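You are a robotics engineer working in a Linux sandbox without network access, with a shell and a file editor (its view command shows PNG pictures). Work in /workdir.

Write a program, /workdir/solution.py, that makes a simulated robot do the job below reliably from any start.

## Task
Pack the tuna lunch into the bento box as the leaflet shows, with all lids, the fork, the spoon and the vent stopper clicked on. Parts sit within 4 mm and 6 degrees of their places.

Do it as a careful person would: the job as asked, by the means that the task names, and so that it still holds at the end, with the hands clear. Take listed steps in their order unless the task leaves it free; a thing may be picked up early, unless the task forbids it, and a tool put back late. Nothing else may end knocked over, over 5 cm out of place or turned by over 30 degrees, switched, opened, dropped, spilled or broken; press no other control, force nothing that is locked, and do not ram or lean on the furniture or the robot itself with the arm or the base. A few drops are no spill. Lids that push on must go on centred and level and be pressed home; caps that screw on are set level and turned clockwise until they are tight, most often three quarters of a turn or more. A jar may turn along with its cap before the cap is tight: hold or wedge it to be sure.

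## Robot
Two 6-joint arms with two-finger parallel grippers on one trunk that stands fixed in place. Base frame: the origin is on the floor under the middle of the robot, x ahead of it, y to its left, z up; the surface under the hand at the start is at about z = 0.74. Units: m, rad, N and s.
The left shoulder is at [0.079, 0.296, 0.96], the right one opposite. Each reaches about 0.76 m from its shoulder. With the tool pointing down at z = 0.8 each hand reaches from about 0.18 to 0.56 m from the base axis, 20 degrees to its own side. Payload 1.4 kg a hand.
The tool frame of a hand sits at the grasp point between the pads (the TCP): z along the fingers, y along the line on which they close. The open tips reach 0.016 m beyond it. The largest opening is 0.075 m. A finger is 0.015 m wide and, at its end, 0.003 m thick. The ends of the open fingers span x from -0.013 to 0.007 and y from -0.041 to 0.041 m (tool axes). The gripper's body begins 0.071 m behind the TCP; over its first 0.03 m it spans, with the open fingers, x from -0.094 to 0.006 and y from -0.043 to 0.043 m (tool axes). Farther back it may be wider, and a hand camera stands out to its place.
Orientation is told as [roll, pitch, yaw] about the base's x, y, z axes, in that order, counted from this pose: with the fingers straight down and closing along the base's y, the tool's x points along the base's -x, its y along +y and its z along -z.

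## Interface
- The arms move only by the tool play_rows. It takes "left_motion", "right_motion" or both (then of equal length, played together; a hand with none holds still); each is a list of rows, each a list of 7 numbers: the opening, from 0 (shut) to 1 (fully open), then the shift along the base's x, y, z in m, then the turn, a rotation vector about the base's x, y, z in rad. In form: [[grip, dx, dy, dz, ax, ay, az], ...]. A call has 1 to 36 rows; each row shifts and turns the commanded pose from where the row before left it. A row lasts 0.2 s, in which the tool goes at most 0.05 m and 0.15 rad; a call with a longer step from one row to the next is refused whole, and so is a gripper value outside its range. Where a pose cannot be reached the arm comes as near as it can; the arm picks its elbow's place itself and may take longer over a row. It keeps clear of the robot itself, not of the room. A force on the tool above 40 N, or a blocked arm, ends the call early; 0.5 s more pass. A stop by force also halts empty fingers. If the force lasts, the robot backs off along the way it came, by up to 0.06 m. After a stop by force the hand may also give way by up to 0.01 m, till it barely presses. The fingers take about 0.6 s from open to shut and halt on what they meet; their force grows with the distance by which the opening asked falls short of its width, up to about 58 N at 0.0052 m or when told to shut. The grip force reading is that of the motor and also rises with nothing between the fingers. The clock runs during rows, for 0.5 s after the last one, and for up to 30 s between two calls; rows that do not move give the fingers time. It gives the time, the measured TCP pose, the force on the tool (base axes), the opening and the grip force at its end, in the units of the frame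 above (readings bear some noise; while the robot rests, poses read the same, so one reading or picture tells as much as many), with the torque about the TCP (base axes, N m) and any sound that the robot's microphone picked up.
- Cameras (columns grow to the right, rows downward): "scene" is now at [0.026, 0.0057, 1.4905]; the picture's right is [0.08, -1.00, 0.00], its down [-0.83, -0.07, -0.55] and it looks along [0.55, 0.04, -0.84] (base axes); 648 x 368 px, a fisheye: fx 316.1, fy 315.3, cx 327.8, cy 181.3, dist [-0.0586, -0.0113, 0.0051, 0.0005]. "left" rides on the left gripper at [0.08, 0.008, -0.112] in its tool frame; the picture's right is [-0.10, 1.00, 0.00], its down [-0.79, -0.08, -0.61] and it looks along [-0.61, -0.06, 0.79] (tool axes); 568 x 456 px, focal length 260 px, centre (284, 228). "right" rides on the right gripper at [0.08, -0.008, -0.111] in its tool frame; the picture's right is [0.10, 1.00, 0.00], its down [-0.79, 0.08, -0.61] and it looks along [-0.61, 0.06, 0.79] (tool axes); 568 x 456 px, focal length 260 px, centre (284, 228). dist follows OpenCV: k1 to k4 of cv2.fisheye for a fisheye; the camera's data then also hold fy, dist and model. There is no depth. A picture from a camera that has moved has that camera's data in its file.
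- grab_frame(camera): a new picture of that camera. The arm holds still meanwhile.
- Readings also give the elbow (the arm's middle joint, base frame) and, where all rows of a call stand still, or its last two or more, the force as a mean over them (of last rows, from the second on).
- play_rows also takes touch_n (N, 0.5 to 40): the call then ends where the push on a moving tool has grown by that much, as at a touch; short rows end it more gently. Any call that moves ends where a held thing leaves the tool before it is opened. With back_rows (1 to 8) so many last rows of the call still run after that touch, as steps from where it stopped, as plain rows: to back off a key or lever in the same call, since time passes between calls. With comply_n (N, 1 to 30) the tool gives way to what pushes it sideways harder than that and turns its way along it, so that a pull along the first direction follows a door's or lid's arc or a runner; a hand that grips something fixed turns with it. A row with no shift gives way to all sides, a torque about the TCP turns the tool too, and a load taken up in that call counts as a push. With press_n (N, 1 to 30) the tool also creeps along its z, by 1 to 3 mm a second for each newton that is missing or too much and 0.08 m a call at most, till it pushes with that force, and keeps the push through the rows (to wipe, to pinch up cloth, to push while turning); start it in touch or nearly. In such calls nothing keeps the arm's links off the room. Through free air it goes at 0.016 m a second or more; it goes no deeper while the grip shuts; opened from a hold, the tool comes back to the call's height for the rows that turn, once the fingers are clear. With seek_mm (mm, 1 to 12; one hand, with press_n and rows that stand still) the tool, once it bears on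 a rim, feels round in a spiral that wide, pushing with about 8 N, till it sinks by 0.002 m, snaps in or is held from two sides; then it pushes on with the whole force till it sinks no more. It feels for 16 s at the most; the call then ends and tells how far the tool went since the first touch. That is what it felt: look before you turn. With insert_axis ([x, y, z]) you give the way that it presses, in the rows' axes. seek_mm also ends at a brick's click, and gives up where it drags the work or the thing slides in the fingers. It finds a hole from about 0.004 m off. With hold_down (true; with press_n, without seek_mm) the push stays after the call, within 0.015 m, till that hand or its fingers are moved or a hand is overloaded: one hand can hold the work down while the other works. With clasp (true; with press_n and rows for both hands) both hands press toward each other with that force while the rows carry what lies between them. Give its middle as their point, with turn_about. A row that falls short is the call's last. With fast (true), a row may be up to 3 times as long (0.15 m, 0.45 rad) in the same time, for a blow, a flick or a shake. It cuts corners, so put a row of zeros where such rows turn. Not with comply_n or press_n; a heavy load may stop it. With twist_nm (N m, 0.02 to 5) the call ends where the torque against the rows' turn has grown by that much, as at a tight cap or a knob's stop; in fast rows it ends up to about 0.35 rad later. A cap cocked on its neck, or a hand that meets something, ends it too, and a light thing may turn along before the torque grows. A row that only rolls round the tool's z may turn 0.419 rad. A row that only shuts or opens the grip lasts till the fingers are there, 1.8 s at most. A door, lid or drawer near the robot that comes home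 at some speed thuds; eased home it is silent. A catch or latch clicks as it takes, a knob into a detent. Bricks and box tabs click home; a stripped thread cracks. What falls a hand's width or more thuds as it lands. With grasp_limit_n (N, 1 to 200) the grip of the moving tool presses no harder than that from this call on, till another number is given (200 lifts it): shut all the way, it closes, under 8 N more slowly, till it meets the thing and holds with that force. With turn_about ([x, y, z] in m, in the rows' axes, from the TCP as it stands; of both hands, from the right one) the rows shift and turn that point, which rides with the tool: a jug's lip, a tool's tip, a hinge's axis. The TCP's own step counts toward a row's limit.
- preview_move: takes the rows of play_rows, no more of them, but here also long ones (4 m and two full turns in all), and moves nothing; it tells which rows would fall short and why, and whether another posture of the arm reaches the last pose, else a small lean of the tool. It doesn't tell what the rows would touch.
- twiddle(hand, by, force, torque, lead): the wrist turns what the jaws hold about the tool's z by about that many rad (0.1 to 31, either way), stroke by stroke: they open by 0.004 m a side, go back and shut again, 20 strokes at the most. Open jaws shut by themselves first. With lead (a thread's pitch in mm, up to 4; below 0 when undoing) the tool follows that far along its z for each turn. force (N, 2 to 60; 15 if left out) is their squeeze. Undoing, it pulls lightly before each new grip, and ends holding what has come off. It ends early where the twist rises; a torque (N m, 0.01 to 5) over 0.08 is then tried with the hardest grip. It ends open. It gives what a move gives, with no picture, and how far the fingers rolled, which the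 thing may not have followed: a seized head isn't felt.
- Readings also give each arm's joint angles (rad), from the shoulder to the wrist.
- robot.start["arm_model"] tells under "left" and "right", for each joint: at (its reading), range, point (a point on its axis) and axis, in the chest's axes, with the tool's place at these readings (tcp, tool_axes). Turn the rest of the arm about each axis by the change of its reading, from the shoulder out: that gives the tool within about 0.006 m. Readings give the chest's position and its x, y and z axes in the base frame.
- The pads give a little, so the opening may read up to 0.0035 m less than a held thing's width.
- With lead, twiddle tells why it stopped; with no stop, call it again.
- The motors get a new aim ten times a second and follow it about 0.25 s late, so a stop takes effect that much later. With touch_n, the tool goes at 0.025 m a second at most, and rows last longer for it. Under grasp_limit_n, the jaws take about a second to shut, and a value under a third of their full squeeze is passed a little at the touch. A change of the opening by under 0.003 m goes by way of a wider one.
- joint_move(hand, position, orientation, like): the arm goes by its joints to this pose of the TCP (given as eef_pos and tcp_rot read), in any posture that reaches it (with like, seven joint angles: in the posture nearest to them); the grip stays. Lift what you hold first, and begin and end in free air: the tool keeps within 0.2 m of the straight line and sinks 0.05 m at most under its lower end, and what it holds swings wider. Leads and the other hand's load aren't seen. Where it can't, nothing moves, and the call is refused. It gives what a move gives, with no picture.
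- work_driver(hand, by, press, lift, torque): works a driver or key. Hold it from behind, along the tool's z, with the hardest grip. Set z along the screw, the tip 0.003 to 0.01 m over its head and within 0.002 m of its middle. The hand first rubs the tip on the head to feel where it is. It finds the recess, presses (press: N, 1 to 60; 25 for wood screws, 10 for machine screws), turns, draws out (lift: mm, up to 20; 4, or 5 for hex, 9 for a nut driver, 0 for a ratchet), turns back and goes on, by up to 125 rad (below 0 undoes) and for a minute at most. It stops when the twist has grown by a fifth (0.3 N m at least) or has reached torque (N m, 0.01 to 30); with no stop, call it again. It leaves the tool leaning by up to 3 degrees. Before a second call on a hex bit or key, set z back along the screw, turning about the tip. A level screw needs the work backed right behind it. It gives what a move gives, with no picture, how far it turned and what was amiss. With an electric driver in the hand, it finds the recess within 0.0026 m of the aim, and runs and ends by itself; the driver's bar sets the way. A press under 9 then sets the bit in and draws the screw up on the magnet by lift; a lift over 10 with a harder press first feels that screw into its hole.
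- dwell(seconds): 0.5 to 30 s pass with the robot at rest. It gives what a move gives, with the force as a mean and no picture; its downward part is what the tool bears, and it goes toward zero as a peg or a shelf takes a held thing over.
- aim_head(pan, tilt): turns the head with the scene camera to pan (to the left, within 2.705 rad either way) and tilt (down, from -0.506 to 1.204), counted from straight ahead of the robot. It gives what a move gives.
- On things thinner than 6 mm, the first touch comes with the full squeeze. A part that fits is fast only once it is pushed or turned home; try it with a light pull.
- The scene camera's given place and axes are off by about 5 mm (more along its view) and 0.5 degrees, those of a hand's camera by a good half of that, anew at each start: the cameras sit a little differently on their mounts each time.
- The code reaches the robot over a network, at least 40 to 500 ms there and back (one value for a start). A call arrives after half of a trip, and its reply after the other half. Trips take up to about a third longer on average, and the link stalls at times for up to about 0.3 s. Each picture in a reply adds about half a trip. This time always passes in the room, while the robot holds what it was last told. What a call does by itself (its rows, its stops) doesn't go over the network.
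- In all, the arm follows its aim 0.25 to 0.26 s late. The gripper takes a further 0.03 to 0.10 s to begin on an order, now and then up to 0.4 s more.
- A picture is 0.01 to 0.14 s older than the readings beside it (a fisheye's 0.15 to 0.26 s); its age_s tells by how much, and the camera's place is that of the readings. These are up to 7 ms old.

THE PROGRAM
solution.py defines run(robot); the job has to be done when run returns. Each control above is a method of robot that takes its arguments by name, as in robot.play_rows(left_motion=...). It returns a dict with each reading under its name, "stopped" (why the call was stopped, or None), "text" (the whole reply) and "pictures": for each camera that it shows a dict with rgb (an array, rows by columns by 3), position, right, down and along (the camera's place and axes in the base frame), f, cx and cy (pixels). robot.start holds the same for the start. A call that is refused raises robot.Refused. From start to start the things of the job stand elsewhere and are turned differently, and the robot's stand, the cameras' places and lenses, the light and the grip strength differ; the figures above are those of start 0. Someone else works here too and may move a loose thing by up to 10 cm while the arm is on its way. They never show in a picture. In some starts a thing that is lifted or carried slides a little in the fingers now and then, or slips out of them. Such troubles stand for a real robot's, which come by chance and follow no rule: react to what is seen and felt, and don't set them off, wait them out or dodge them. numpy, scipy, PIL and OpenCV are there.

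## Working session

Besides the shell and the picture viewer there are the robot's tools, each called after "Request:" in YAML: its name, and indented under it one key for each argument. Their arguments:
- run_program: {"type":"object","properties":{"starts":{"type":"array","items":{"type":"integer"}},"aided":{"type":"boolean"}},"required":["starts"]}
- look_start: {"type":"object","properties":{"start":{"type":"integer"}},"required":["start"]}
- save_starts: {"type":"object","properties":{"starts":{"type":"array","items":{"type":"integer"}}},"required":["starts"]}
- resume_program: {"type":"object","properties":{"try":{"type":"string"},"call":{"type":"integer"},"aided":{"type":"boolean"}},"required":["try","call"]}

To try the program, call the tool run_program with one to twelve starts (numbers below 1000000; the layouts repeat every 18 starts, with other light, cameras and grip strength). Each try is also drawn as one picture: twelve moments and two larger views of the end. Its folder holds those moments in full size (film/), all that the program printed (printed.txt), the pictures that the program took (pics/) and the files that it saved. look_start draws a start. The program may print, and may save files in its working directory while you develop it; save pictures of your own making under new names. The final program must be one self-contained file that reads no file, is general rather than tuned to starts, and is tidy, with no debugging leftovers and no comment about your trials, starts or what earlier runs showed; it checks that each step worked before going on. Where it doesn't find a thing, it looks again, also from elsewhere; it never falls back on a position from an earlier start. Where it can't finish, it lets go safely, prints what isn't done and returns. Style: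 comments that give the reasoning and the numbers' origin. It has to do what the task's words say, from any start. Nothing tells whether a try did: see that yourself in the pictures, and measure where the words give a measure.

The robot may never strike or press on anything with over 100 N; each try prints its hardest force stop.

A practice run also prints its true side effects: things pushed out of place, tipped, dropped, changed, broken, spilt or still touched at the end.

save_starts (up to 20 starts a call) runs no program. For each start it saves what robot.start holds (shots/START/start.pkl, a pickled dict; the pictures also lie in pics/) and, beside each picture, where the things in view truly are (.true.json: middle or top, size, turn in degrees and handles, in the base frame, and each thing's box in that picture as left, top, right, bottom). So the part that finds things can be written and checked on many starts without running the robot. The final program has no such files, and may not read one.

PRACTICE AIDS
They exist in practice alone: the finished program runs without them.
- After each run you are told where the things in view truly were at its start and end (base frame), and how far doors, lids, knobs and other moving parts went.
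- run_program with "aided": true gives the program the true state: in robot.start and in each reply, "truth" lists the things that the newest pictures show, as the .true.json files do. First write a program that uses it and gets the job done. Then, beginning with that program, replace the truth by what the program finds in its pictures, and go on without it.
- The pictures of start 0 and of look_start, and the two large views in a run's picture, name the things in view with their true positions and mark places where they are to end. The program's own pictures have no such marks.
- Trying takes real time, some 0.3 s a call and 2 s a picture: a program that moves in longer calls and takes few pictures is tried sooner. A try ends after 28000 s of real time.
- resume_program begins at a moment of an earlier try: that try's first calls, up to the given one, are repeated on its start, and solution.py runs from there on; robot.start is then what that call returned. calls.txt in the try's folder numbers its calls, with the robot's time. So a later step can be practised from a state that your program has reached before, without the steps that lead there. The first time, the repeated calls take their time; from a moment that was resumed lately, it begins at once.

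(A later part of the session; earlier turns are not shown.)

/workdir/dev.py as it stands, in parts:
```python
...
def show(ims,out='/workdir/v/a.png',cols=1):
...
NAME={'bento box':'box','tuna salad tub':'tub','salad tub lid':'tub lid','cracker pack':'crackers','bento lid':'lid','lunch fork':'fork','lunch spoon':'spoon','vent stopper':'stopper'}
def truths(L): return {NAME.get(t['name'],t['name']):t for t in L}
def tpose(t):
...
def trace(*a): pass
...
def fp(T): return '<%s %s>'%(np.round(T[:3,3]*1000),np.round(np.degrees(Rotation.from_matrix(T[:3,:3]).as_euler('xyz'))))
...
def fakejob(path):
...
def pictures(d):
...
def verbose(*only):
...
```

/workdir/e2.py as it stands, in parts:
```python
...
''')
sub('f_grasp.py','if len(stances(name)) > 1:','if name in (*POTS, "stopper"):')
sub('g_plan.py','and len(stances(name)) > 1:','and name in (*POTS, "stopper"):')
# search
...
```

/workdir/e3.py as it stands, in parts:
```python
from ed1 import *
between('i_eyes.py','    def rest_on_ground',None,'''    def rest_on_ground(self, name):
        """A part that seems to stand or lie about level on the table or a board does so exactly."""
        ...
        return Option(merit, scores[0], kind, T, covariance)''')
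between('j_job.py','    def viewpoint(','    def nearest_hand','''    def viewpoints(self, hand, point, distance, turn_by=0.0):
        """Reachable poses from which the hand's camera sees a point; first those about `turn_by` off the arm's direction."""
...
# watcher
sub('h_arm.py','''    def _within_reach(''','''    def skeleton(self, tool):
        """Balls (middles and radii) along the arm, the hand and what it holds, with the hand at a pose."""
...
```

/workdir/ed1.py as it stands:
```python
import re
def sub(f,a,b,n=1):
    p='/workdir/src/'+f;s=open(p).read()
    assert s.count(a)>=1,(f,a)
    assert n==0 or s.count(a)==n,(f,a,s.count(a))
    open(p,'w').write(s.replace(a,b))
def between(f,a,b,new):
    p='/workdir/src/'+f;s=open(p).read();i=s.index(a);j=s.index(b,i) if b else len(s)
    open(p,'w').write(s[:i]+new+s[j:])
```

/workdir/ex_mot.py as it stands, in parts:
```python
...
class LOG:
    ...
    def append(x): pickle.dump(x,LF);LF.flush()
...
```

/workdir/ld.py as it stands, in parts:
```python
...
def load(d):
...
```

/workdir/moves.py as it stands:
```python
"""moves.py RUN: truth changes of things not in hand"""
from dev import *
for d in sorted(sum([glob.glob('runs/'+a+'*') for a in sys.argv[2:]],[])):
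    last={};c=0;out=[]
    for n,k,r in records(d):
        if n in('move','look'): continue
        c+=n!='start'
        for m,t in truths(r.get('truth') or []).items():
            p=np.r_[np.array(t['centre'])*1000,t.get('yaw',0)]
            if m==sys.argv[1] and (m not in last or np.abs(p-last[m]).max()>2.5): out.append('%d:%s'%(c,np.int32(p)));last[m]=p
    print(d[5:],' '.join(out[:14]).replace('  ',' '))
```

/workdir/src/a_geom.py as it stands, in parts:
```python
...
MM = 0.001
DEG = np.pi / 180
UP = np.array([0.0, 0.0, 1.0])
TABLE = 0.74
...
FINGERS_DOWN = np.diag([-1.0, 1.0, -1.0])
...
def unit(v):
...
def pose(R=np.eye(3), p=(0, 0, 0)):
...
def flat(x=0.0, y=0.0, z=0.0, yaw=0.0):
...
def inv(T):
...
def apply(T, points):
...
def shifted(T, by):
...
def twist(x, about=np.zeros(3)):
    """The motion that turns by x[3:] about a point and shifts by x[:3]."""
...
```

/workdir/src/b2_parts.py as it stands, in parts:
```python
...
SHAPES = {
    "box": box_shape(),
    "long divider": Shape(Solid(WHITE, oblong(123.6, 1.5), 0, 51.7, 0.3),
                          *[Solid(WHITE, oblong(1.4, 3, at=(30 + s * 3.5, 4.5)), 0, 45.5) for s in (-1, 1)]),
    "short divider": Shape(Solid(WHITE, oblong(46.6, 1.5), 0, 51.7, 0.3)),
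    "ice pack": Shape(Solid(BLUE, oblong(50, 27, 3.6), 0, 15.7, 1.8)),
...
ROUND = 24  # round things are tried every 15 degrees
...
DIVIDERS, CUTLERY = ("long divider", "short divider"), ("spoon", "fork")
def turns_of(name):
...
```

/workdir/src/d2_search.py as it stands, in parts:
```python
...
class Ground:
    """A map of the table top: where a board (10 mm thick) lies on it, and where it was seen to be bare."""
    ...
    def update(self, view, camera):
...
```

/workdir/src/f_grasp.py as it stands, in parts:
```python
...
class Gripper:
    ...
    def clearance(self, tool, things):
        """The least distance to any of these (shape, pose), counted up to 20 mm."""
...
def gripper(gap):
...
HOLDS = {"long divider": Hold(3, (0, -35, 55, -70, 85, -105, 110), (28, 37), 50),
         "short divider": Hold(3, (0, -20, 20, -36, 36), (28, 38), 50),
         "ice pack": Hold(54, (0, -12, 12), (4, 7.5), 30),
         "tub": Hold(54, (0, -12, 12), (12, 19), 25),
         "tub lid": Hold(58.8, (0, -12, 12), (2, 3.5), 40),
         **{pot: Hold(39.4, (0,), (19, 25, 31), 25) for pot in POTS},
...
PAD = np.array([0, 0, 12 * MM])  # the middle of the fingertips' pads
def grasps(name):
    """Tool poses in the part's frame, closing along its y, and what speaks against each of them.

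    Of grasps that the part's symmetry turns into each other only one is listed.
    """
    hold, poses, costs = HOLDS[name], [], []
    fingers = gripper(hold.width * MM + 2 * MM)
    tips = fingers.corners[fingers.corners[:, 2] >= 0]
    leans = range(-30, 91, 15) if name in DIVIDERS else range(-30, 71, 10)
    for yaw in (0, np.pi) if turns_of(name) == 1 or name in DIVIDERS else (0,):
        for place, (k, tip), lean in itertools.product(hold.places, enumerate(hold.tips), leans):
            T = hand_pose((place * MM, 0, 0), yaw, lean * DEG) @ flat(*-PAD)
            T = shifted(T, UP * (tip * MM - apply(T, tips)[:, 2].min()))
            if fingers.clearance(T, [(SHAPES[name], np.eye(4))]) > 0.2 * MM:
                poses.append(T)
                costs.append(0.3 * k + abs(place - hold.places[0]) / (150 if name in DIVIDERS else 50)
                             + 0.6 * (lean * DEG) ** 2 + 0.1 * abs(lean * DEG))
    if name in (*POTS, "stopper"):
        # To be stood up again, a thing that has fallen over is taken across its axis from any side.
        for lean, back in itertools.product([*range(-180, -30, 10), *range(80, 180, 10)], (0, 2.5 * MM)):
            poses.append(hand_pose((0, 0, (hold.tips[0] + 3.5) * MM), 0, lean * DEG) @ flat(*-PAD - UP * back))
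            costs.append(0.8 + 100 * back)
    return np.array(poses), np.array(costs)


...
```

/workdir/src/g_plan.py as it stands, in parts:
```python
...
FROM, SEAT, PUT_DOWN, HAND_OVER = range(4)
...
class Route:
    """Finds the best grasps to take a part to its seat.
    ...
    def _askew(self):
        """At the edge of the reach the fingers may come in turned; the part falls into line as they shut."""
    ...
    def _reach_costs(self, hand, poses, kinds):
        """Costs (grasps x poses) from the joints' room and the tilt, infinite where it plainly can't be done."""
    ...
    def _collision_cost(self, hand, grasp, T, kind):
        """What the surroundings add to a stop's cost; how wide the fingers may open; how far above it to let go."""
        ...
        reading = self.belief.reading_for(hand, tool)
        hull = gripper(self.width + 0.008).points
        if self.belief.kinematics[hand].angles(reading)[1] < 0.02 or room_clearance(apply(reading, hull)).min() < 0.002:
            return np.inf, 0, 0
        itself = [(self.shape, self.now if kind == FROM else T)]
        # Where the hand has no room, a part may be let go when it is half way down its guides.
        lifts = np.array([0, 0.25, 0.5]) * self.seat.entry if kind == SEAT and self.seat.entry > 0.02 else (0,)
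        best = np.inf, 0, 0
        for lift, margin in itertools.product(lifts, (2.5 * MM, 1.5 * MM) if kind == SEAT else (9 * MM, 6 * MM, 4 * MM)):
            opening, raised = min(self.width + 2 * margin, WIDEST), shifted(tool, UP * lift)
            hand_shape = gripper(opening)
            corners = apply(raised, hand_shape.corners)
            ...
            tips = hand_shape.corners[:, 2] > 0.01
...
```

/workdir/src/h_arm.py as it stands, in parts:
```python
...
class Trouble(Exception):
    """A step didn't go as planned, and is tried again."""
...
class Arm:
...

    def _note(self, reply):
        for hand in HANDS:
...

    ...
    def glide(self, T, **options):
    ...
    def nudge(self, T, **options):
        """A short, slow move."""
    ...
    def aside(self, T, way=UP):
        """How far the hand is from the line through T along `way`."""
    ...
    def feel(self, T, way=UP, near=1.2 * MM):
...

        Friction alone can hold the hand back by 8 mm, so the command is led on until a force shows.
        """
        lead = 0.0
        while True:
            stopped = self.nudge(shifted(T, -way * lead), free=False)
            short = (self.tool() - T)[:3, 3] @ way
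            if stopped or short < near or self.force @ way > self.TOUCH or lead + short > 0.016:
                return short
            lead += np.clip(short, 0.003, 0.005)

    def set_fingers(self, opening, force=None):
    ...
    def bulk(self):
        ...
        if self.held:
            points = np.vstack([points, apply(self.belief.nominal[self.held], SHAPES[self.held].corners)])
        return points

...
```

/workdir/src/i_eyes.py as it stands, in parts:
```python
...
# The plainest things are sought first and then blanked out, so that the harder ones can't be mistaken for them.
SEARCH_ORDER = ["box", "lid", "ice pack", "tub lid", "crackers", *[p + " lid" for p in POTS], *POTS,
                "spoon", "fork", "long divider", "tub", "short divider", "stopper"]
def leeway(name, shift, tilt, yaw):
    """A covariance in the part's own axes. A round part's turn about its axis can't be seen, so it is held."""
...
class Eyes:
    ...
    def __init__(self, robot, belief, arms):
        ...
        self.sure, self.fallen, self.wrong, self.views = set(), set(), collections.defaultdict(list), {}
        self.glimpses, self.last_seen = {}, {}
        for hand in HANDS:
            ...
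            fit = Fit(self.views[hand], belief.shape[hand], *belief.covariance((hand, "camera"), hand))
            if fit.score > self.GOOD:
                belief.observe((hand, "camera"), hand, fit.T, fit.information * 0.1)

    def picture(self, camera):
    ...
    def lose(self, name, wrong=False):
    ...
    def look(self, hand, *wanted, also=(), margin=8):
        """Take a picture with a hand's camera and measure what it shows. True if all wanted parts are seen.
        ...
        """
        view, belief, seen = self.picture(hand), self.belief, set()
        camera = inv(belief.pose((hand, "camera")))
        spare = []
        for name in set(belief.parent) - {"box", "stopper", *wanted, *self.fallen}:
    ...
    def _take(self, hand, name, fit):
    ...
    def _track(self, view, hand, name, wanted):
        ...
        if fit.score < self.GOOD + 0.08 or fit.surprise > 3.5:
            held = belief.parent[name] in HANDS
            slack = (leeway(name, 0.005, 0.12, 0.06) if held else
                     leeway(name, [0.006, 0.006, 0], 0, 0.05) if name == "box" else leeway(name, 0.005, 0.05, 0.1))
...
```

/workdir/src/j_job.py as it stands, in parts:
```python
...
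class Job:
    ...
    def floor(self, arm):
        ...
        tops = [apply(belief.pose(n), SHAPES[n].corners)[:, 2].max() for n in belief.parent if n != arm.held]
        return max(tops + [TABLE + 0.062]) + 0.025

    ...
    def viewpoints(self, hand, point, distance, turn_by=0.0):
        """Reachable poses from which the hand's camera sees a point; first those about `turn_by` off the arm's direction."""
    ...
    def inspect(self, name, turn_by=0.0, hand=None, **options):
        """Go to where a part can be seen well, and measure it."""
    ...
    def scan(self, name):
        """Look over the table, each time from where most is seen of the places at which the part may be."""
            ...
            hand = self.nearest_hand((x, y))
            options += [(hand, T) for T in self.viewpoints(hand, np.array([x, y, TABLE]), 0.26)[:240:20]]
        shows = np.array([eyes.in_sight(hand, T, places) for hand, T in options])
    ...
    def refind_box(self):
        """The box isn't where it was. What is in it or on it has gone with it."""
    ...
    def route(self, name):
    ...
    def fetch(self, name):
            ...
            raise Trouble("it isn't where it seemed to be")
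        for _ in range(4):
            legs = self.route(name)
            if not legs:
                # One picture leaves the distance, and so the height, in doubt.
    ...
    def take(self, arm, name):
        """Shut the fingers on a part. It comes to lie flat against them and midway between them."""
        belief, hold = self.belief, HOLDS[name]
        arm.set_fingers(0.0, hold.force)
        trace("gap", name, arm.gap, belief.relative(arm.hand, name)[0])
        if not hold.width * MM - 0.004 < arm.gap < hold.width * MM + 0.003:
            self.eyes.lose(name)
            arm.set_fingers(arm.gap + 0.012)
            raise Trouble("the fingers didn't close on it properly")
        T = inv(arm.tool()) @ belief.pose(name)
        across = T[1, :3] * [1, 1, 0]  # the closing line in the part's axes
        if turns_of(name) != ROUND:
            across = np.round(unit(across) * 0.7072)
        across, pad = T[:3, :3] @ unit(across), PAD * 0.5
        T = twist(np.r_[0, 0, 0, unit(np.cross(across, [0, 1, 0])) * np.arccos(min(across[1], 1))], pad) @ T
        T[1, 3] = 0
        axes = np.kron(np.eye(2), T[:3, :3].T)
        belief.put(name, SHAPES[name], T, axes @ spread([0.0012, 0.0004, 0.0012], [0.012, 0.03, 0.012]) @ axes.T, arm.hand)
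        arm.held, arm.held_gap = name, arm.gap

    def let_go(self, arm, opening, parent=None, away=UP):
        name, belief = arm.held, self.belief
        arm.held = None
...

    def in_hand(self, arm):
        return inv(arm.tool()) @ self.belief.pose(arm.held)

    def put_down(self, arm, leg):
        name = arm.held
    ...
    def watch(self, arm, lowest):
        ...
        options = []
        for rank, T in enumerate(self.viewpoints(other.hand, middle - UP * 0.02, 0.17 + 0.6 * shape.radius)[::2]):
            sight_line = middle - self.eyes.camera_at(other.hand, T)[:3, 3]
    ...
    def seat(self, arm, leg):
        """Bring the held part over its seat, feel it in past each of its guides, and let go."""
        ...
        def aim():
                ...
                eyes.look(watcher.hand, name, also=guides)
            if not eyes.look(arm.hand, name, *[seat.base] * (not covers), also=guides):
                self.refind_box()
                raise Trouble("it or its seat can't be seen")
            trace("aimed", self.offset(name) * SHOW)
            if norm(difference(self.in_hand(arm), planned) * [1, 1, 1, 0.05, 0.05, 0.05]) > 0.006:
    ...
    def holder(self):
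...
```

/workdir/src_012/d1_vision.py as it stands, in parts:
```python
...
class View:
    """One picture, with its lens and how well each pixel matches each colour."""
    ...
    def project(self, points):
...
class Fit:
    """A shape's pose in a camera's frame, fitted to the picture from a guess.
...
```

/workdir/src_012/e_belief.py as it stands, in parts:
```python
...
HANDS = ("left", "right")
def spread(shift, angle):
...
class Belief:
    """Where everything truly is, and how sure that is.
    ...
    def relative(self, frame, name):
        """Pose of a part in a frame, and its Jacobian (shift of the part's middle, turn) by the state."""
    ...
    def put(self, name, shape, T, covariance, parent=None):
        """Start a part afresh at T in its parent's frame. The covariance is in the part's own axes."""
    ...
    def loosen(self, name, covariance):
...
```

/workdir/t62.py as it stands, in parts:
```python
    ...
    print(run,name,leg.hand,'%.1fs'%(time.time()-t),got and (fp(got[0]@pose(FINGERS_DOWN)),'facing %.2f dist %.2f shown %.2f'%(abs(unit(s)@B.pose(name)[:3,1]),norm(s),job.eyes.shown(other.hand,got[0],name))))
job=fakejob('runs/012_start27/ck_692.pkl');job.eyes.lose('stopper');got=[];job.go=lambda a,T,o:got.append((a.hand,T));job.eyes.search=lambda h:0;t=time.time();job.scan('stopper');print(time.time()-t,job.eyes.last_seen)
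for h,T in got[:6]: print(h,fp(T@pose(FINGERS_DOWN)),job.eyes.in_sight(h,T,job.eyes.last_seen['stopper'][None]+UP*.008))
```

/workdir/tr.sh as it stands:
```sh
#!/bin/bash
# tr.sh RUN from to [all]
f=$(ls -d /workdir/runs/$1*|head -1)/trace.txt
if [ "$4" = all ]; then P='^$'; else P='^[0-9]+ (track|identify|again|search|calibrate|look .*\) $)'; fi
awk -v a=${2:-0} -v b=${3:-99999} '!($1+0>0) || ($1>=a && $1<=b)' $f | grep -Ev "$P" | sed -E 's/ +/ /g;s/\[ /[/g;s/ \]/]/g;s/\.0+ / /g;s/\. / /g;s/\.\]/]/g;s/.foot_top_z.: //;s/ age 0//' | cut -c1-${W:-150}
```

View /workdir/v/a.png

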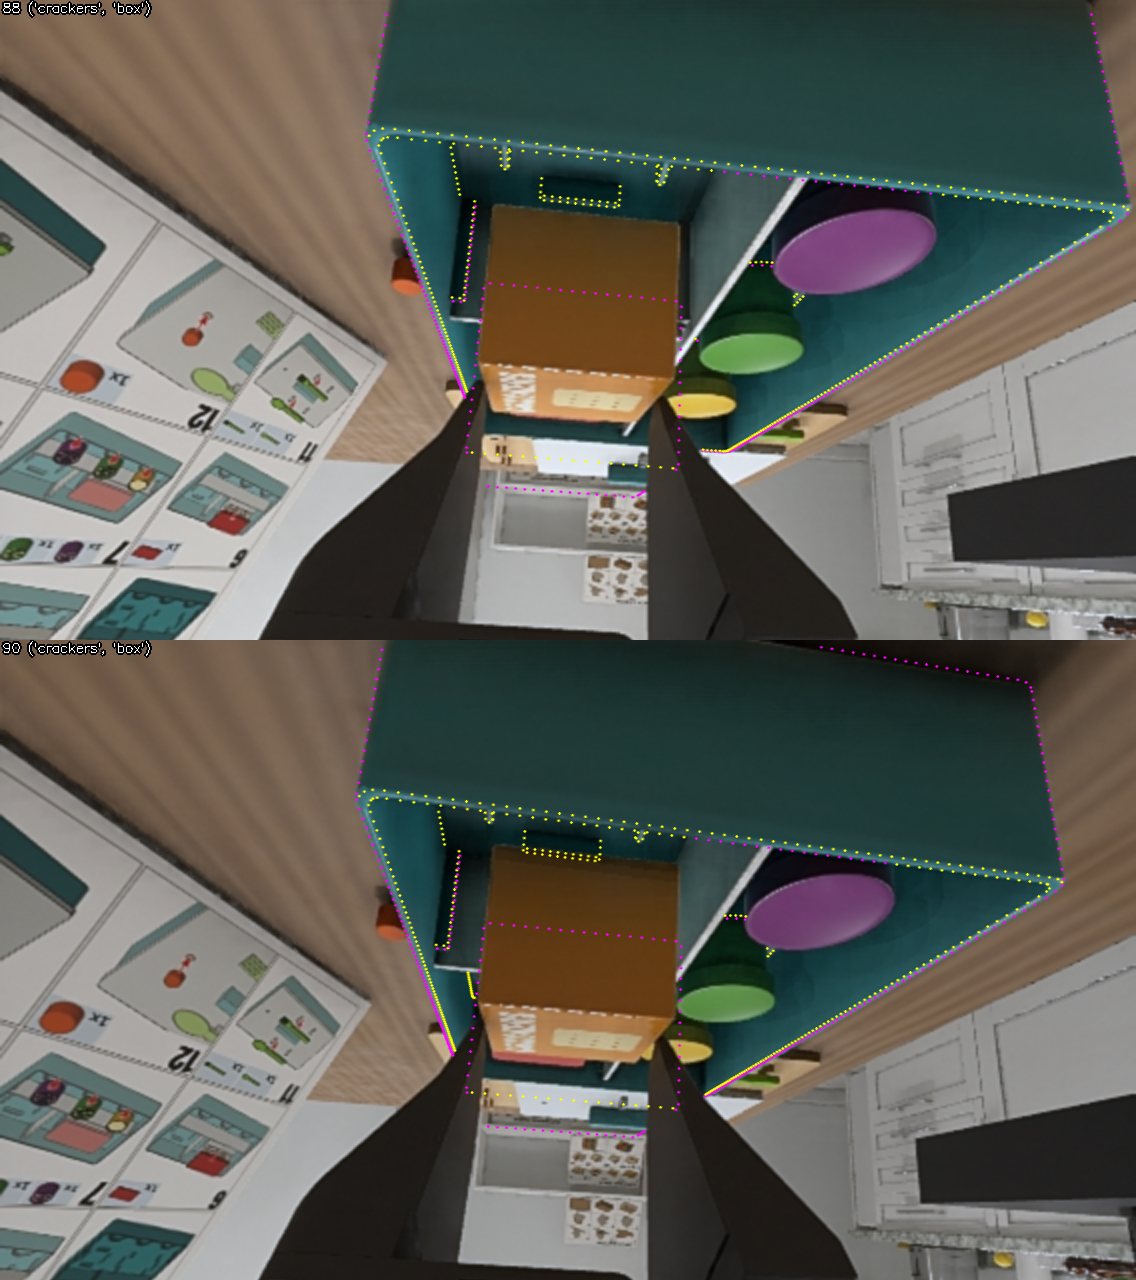

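```bash
cd /workdir; export OMP_NUM_THREADS=1 OPENBLAS_NUM_THREADS=1; cat > e4.py <<'E'
from ed1 import *
sub('j_job.py','middle - UP * 0.02, 0.17 + 0.6 * shape.radius)','middle - UP * 0.02, 0.25)')
sub('j_job.py','''            options += [(hand, T) for T in self.viewpoints(hand, np.array([x, y, TABLE]), 0.26)[:240:20]]''',
'''            tools = self.viewpoints(hand, np.array([x, y, TABLE]), 0.26)
            options += [(hand, T) for T in tools[::len(tools) // 16 + 1]]''')
sub('h_arm.py','''        Friction alone can hold the hand back by 8 mm, so the command is led on until a force shows.
        """
        lead = 0.0
        while True:
            stopped = self.nudge(shifted(T, -way * lead), free=False)
            short = (self.tool() - T)[:3, 3] @ way
            if stopped or short < near or self.force @ way > self.TOUCH or lead + short > 0.016:
                return short
            lead += np.clip(short, 0.003, 0.005)
''','''        Friction alone can hold the hand back by 8 mm, so the command is led on until a force shows,
        or until the wrist gives way sideways, which it does by 2 mm for each newton when the hand leans.
        """
        lead, allowed = 0.0, self.aside(T, way) + 0.003
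        while True:
            stopped = self.nudge(shifted(T, -way * lead), free=False)
            short = (self.tool() - T)[:3, 3] @ way
            if stopped or short < near or self.force @ way > self.TOUCH or lead + short > 0.016 or self.aside(T, way) > allowed:
                return short
            lead += np.clip(short, 0.003, 0.005)
''')
between('i_eyes.py','''            held = belief.parent[name] in HANDS
''','''        if fit.score > self.GOOD:
            self._take(hand, name, fit)''','''            held, starts = belief.parent[name] in HANDS, [T]
            slack = (leeway(name, 0.005, 0.12, 0.06) if held else
                     leeway(name, [0.006, 0.006, 0], 0, 0.05) if name == "box" else leeway(name, 0.005, 0.05, 0.1))
            if held and fit.score < self.GOOD + 0.08:
                # It may have slid down between the pads by 2 cm, or swung about them.
                camera = inv(belief.pose((hand, "camera")))
                tool = camera @ belief.pose(belief.parent[name])
                starts += [shifted(T, camera[:3, 2] * -by) for by in (0.009, 0.018)]
                starts += [twist(np.r_[0, 0, 0, tool[:3, 1] * by], apply(tool, PAD)) @ T for by in (-0.3, 0.3)]
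            axes = np.kron(np.eye(2), T[:3, :3])
            start, other = max(((S, Fit(view, SHAPES[name], S, covariance + axes @ slack @ axes.T, hiders)) for S in starts),
                               key=lambda o: o[1].merit - 2 * (o[0] is not T))
            trace("again", name, other.score, other.length, start is not T)
            if other.score > max(fit.score + 0.06 * (fit.surprise < 3.5) - 0.02, self.GOOD):
                belief.loosen(name, slack * (1 if start is T else 9))
                fit = other
''')
sub('i_eyes.py','''        view, belief, seen = self.picture(hand), self.belief, set()
''','''        view, belief, seen = self.picture(hand), self.belief, set()
        self.seen = seen
''')
sub('i_eyes.py','self.glimpses, self.last_seen = {}, {}','self.glimpses, self.last_seen, self.seen = {}, {}, set()')
sub('j_job.py','''also=guides):
                self.refind_box()
''','''also=guides):
                if name in eyes.seen or not self.inspect(seat.base, hand=arm.hand):
                    self.refind_box()
''')
E
python e4.py; python t62.py | head -16 | cut -c1-120; cat > t64.py <<'E'
import dev;from dev import *
dev.verbose('again','track')
d='runs/012_start27';job=fakejob(d+'/ck_520.pkl');P=pictures(d);B=job.belief;e=job.eyes
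hand,job.robot.next,k=P[88];B.put('crackers',SHAPES['crackers'],inv(k['tool'])@k['W']['crackers'],spread(.001,.02),hand);job.arms[hand].gap=k['gap'];job.arms[hand].held='crackers'
print(fp(B.nominal['crackers']),e.look(hand,'crackers','box'),fp(B.relative(hand,'crackers')[0]))
E
python t64.py
```

```text
18 long divider left 0.4s ('<[285. 155. 930.] [  0. -60.  88.]>', 'facing 0.96 dist 0.26 shown 0.82')
18 short divider left 0.2s ('<[216. 202. 931.] [  0. -50.  47.]>', 'facing 0.66 dist 0.30 shown 0.37')
19 long divider left 0.2s ('<[352. 117. 926.] [ -0. -60.  29.]>', 'facing 0.78 dist 0.31 shown 0.84')
19 short divider left 0.2s ('<[480.  42. 926.] [ -0. -60.  64.]>', 'facing 0.92 dist 0.28 shown 0.41')
21 long divider left 0.2s ('<[297. -26. 930.] [  0. -50.  35.]>', 'facing 0.72 dist 0.30 shown 0.84')
21 short divider left 0.2s ('<[406. -68. 926.] [ -0. -60.  59.]>', 'facing 0.87 dist 0.25 shown 0.39')
22 long divider left 0.2s ('<[353.  -8. 928.] [ -0. -60. 107.]>', 'facing 0.96 dist 0.26 shown 1.14')
22 short divider left 0.2s ('<[ 264. -116.  927.] [  0. -60.  74.]>', 'facing 0.52 dist 0.31 shown 0.36')
25 long divider left 0.3s ('<[293. -22. 928.] [  0. -60.  76.]>', 'facing 0.95 dist 0.25 shown 0.82')
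25 short divider left 0.1s ('<[423. -17. 928.] [  0. -60. 116.]>', 'facing 0.48 dist 0.31 shown 0.35')
27 long divider left 0.1s ('<[350.  73. 929.] [  0. -50.  39.]>', 'facing 0.67 dist 0.30 shown 0.83')
27 short divider left 0.2s ('<[450.  15. 926.] [  0. -60.  64.]>', 'facing 0.91 dist 0.28 shown 0.42')
31 long divider left 0.2s ('<[301. -93. 927.] [ -0. -60.  55.]>', 'facing 0.54 dist 0.28 shown 0.82')
31 short divider left 0.3s ('<[ 382. -117.  925.] [ -0. -60.  68.]>', 'facing 0.90 dist 0.26 shown 0.39')
33 long divider left 0.4s ('<[320. -38. 928.] [  0. -60.  46.]>', 'facing 0.65 dist 0.26 shown 1.06')
33 short divider left 0.2s ('<[318. -33. 928.] [  0. -60.  72.]>', 'facing 0.93 dist 0.26 shown 0.38')
track crackers 0.20 0.26 1.33
again crackers 0.56 0.32 True
track box 0.56 1.88 1.34
<[16. -0. 29.] [ 180.  -40. -180.]> True <[31. -0. 49.] [ 180.  -42. -180.]>
```

```bash
cd /workdir; export OMP_NUM_THREADS=1 OPENBLAS_NUM_THREADS=1; cat > e5.py <<'E'
from ed1 import *
sub('h_arm.py','apply(self.belief.nominal[self.held], ','apply(self.in_hand(), ',2)
sub('h_arm.py','''    def _note(self''','''    def in_hand(self):
        return inv(self.tool()) @ self.belief.pose(self.held)

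    def _note(self''')
between('j_job.py','    def in_hand(self, arm)','    def put_down','')
s=open('src/j_job.py').read();s=re.sub(r'self\.in_hand\((\w+)\)',r'\1.in_hand()',s);open('src/j_job.py','w').write(s)
sub('j_job.py','return max(tops + [TABLE + 0.062]) + 0.025','return max(tops + [TABLE + 0.062]) + (0.035 if arm.held else 0.025)')
E
python e5.py; cat t34.py
```

```text
from dev import *
import json
ST={0:(.54,.62),1:(.31,.29),4:(.585,.435),5:(.55,.43),12:(.64,.62),13:(.55,.39),16:(.52,.30),17:(.25,.40)}
for st in map(int,sys.argv[1:]):
    s=pickle.load(open(f'shots/{st}/start.pkl','rb'));B=Belief(s);T={}
    for c in('scene','left','right'): T.update(truths(json.load(open(f'shots/{st}/pics/000_{c}.true.json'))['things']))
    for n,t in T.items():
        P=tpose(t)
        if t['tilt']>45: P=flat(*t['centre'][:2],.74,1)@stance(n,np.pi/2)
        B.put(n,SHAPES[n],P,spread(.001,.01))
    if st in ST: B.put('stopper',SHAPES['stopper'],flat(*ST[st],.74)@stance('stopper',np.pi*(st==5)),spread(.001,.01))
    G=Ground();G.bare[:]=(G.points[...,0]>max(.19,T['long divider']['centre'][0]-.2))&(G.points[...,0]<.58)&(G.points[...,1]<T['long divider']['centre'][1]-.08);line=[];t0=time.time()
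    for n in SEATS:
        if n in B.parent:
            R=Route(B,G,n);L=R.find();sn=n[:3]+('L' if n.endswith(' lid') else '')
            if L is None: line.append(sn+' NONE')
            elif R.cost>1.0: line.append('%s %.1f '%(sn,R.cost)+'>'.join('%s%.0f'%(l.hand[0].upper() if l.kind!=HAND_OVER else l.hand[0],np.arccos(-l.grasp[2,2])/DEG*-np.sign(l.grasp[2,0])) for l in L[::2]))
        B.put(n,SHAPES[n],SEATS[n].pose,spread(.001,.01),SEATS[n].base)
    print(st,'%.0fs'%(time.time()-t0),' | '.join(line))
```

```bash
cd /workdir; export OMP_NUM_THREADS=1 OPENBLAS_NUM_THREADS=1; python t34.py $(seq 0 17); cat > t65.py <<'E'
from dev import *
import json
st=2;s=pickle.load(open(f'shots/{st}/start.pkl','rb'));B=Belief(s);T={}
for c in('scene','left','right'): T.update(truths(json.load(open(f'shots/{st}/pics/000_{c}.true.json'))['things']))
for n,t in T.items(): B.put(n,SHAPES[n],tpose(t),spread(.001,.01))
n='short divider';print(T[n],T['lid']);R=Route(B,Ground(),n)
V=R._askew();poses=np.array([p for p,_ in V]);C=R._reach_costs('left',poses,np.full(len(V),FROM));k=np.argwhere(np.isfinite(C));print(len(k))
for g,m in k[np.argsort(C[np.isfinite(C)]+np.array([V[m][1] for _,m in k]))][:12]:
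    tool=poses[m]@R.grasps[g];print(fp(tool@pose(FINGERS_DOWN)),V[m][1],'%.2f'%C[g,m],R._collision_cost('left',g,poses[m],FROM),'%.1f %.1f'%(1000*gripper(.021).clearance(tool,R.things),1000*gripper(.021).clearance(tool,[(R.shape,R.now)])))
E
python t65.py
```

```text
0 9s ice 4.0 R30>L-10 | tub 2.5 R-0>L-10 | tubL 1.9 R-0>L-20 | may 1.5 L10 | cra 1.7 R10>L-0 | lid 1.9 L-0>L-0
1 19s sho 2.4 L45 | ice 2.4 R10>L-0 | tub 1.7 R-0>L10 | tubL 2.0 R20>L-0 | cel 1.6 R40
2 12s sho NONE | ice 5.8 R50>L-0 | tub 2.1 R-0>L30 | may 1.6 R40
3 4s ice 1.3 R30
4 4s lon 1.0 L-15 | for 1.3 L-30
5 8s ice 1.7 R30 | oniL 1.3 L-10 | lid 2.0 L-0>L-0 | for 1.0 L-10 | sto 5.2 L150>L60
6 9s may 1.6 R10 | oniL 1.0 R-10
7 7s ice 1.3 L-0
8 21s lon 3.8 L45>r45 | may 1.0 R30 | lid 2.0 L-0>R20 | spo 2.3 L-0>R10 | for 2.4 L-0>L-0
9 13s sho 2.3 L45 | ice 5.6 R50>L-0 | tubL 2.0 R-0>L30 | may 2.0 R50 | cel 1.2 R30
10 14s cel 3.3 R-60>L20 | mayL 1.2 R20
11 7s ice 2.5 R30>L-0 | tubL 1.1 R50 | cra 1.8 R30>L-0
12 12s sho 1.4 L-30 | oni 1.6 L40 | sto 1.1 L50
13 9s mayL 1.3 R-10
14 11s lon 5.5 L30>r75>l-15 | may 1.6 L40 | lid 2.0 L-0>L-0 | spo 2.5 L-0>L-0 | for 2.6 L-20>L-0
15 14s mayL 3.6 R-30>L10 | oniL 2.8 R-30>L10 | lid 1.0 L-30 | spo 2.4 L10>L-0 | for 1.2 L-30
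16 25s ice 3.6 L50>L-0 | cel 1.5 L-10 | mayL 2.1 R-30>L-0 | oniL 2.4 R-10
17 22s ice 3.7 L30 | tubL 1.3 R50
{'name': 'short divider', 'centre': [0.672, 0.488, 0.776], 'size': [0.094, 0.003, 0.052], 'yaw': -90.0, 'tilt': 3, 'foot_top_z': [0.75, 0.802], 'box': [535, 319, 568, 342]} {'name': 'bento lid', 'centre': [0.501, 0.463, 0.767], 'size': [0.262, 0.182, 0.035], 'yaw': 0.0, 'tilt': 0, 'foot_top_z': [0.75, 0.785], 'box': [536, 281, 568, 313]}
332
<[663. 444. 801.] [-27. -42. 109.]> 2.0 0.24 (inf, 0, 0) 13.4 0.2
<[663. 444. 801.] [-27. -42. 109.]> 2.0 0.24 (inf, 0, 0) 13.4 0.2
<[663. 460. 801.] [-27. -42. 109.]> 2.0 0.25 (inf, 0, 0) 4.5 0.2
<[663. 460. 801.] [-27. -42. 109.]> 2.0 0.25 (inf, 0, 0) 4.5 0.2
<[663. 480. 801.] [-27. -42. 109.]> 2.0 0.29 (inf, 0, 0) -0.5 0.2
<[663. 480. 801.] [-27. -42. 109.]> 2.0 0.29 (inf, 0, 0) -0.5 0.2
<[664. 498. 799.] [-36. -54. 121.]> 2.0 0.31 (inf, 0, 0) -2.2 0.2
<[664. 498. 799.] [-36. -54. 121.]> 2.0 0.31 (inf, 0, 0) -2.2 0.2
<[664. 514. 799.] [-36. -54. 121.]> 2.0 0.31 (inf, 0, 0) 9.8 0.2
<[664. 514. 799.] [-36. -54. 121.]> 2.0 0.31 (inf, 0, 0) 9.8 0.2
<[666. 444. 792.] [-27. -42. 109.]> 2.0 0.33 (inf, 0, 0) 7.8 0.2
<[666. 444. 792.] [-27. -42. 109.]> 2.0 0.33 (inf, 0, 0) 7.8 0.2
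```

```bash
cd /workdir; export OMP_NUM_THREADS=1 OPENBLAS_NUM_THREADS=1; W=190 ./tr.sh 012_start27 52 80; python - <<'E'
from dev import *
ims=[]
for d in ('runs/012_start25','runs/012_start27','runs/012_start33'):
  for p,(h,pic,k) in pictures(d).items():
    if k['wanted']==('short divider',) and k['gap']>0.015 and len(ims)<6 and (k['camera']@k['W']['short divider'])[1,3]>.3:
        v=View(pic,k['tint']);c=v.project(apply(k['W']['short divider'],SHAPES['short divider'].middle));x,y=np.int32(np.clip(c-90,0,None))
        ims.append(cv2.resize(np.uint8(np.clip(v.image[y:y+180,x:x+180],0,255)),(400,400),interpolation=cv2.INTER_CUBIC))
show(ims,cols=3)
E
```

```text
52 seated long divider False True True [1.6 0.2 1.3 -0.8 -0.6 -0.1]
52 truth long divider [0.8 -9 30] yaw 0 {'tilt': 0, [0.744, 0.796]} box (0.474 0.167 0.771) -95.000
52 ===== short divider sim 104 real 152 cpu 13
54 route short divider 2.054 ((left 0 45 [612 538 801] 21 0) (left 1 45 [480 136 797] 8 0.000))
63 at grasp [0.8 0.5 -3.1 0.1 -0.4 0]
64 gap short divider 0.002 <[15.7 -0.2 54.6] [-175.4 -45.2 179.9]>
64 route short divider 0.157 ((left 1 45 [481 136 793] 8 0.000))
66 aimed [-3.7 3.9 79.4 -0 0.1 0]
68 aimed [-0.5 -1.7 71.7 0.2 0.4 -0.1]
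74 creep [0.7 1 61.6 -0.2 -0.3 0.2]
78 probe 58.142 [8.9 -1.2 55.9 -0.3 -2.1 0.3] [2.3 -2 3.2]
```

View /workdir/v/a.png

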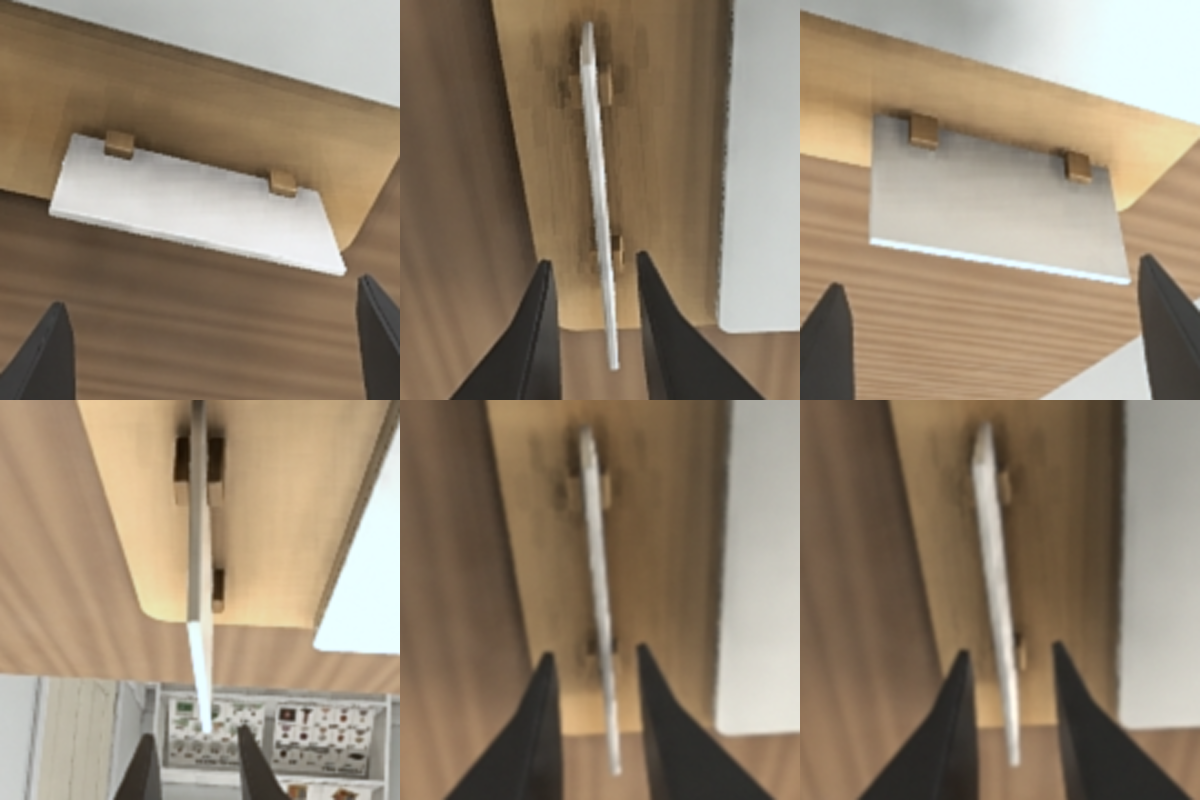

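```bash
cd /workdir; export OMP_NUM_THREADS=1 OPENBLAS_NUM_THREADS=1; cat > e6.py <<'E'
from ed1 import *
sub('g_plan.py','''        for lift, margin in itertools.product(lifts, (2.5 * MM, 1.5 * MM) if kind == SEAT else (9 * MM, 6 * MM, 4 * MM)):
''','''        margins = (2.5, 1.5) if kind == SEAT else (9, 6, 4) if np.allclose(T[2], self.now[2]) else (16, 12, 9, 6, 4)
        for lift, margin in itertools.product(lifts, np.array(margins) * MM):
''')
sub('g_plan.py','if kind == SEAT else (9, 6, 4) if np.allclose(T[2], self.now[2]) else (16, 12, 9, 6, 4)','if kind == SEAT else (16, 12, 9) if self.name in DIVIDERS else (9, 6, 4)')
between('j_job.py','''        belief, hold = self.belief, HOLDS[name]
''','''        axes = np.kron(np.eye(2), T[:3, :3].T)
        belief.put(name, SHAPES[name], T, axes @ spread([0.0012''','''        belief, hold = self.belief, HOLDS[name]
        T = inv(arm.tool()) @ belief.pose(name)
        across = T[1, :3] * [1, 1, 0]  # the closing line in the part's axes
        if turns_of(name) != ROUND:
            across = np.round(unit(across) * 0.7072)
        across = T[:3, :3] @ unit(across)
        askew = np.arccos(min(across[1], 1))
        if name in DIVIDERS and askew > 7 * DEG and not self.holder():
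            # Squeezed askew it would jam in its stand, so it is first drawn out with a light grip.
            arm.set_fingers(0.0, 8)
            arm.glide(shifted(arm.tool(), UP * 0.018), free=False)
        arm.set_fingers(0.0, hold.force)
        trace("gap", name, arm.gap, T)
        if not hold.width * MM - 0.004 < arm.gap < hold.width * MM + 0.003:
            self.eyes.lose(name)
            arm.set_fingers(arm.gap + 0.012)
            raise Trouble("the fingers didn't close on it properly")
        T = twist(np.r_[0, 0, 0, unit(np.cross(across, [0, 1, 0])) * askew], PAD * 0.5) @ T
        T[1, 3] = 0
''')
E
python e6.py; python t34.py 1 2 9; grep -n "gap " runs/012_start*/trace.txt | grep -i divider | cut -c1-70 | head; grep -h "didn't close" -B3 runs/012_start22/trace.txt | cut -c1-150|head
```

```text
1 16s sho 1.8 L30 | ice 2.4 R10>L-0 | tub 1.7 R-0>L10 | tubL 2.0 R20>L-0 | cel 1.6 R40
2 6s sho 3.3 L45 | ice 5.8 R50>L-0 | tub 2.1 R-0>L30 | may 1.6 R40
9 8s sho 1.8 L45 | ice 5.6 R50>L-0 | tubL 2.0 R-0>L30 | may 2.0 R50 | cel 1.2 R30
runs/012_start18/trace.txt:49:29 gap long divider 0.002 <[55.9  0.2 44
runs/012_start18/trace.txt:80:58 gap short divider 0.002 <[ 8.6  0.1 4
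runs/012_start19/trace.txt:48:32 gap long divider 0.002 <[ 8.8  0.1 41
runs/012_start21/trace.txt:41:27 gap long divider 0.002 <[ 7.7  0.4 43
runs/012_start22/trace.txt:39:27 gap long divider 0.008 <[-11.3  -1.5 
runs/012_start22/trace.txt:51:40 gap long divider 0.005 <[-50.1   0.2 
runs/012_start25/trace.txt:40:27 gap long divider 0.002 <[ 7.6 -0.4 44
runs/012_start25/trace.txt:72:56 gap short divider 0.002 <[ 0.7 -0.9 4
runs/012_start27/trace.txt:42:28 gap long divider 0.002 <[ 9.  -0.9 43
runs/012_start27/trace.txt:77:64 gap short divider 0.002 <[15.7 -0.2 5
22 look left pic 9 (long divider) 
26 at grasp [-0.5  0.2 -0.1  0.1 -0.1 -0.1]
27 gap long divider 0.008 <[-11.3  -1.5  52.1] [ 179.8   15.1 -179.5]>
28 TROUBLE long divider the fingers didn't close on it properly
```

```bash
cd /workdir; export OMP_NUM_THREADS=1 OPENBLAS_NUM_THREADS=1; cat > e7.py <<'E'
from ed1 import *
sub('f_grasp.py','''            if fingers.clearance(T, [(SHAPES[name], np.eye(4))]) > 0.2 * MM:''','''            # The fingers are to miss ribs and the like also if they land 5 mm off.
            if fingers.clearance(T, [(SHAPES[name], flat(x)) for x in (-0.005, 0, 0.005) if not x or name in DIVIDERS]) > 0.2 * MM:''')
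sub('j_job.py','''        for _ in range(4):
            legs = self.route(name)
''','''        if name in DIVIDERS:  # from the grasp it is seen edge-on, which leaves its place lengthwise in doubt
            self.inspect(name, 0.8)
        for _ in range(4):
            legs = self.route(name)
''')
sub('j_job.py','< arm.gap < hold.width * MM + 0.003:','< arm.gap < hold.width * MM + (0.001 if name in DIVIDERS else 0.003):')
E
python e7.py; python t34.py 4 8 14; python build.py dev
```

```text
4 4s for 1.3 L-30
8 21s lon 3.8 L45>r45 | may 1.0 R30 | lid 2.0 L-0>R20 | spo 2.3 L-0>R10 | for 2.4 L-0>L-0
14 10s lon 5.5 L30>r75>l-15 | may 1.6 L40 | lid 2.0 L-0>L-0 | spo 2.5 L-0>L-0 | for 2.6 L-20>L-0
```

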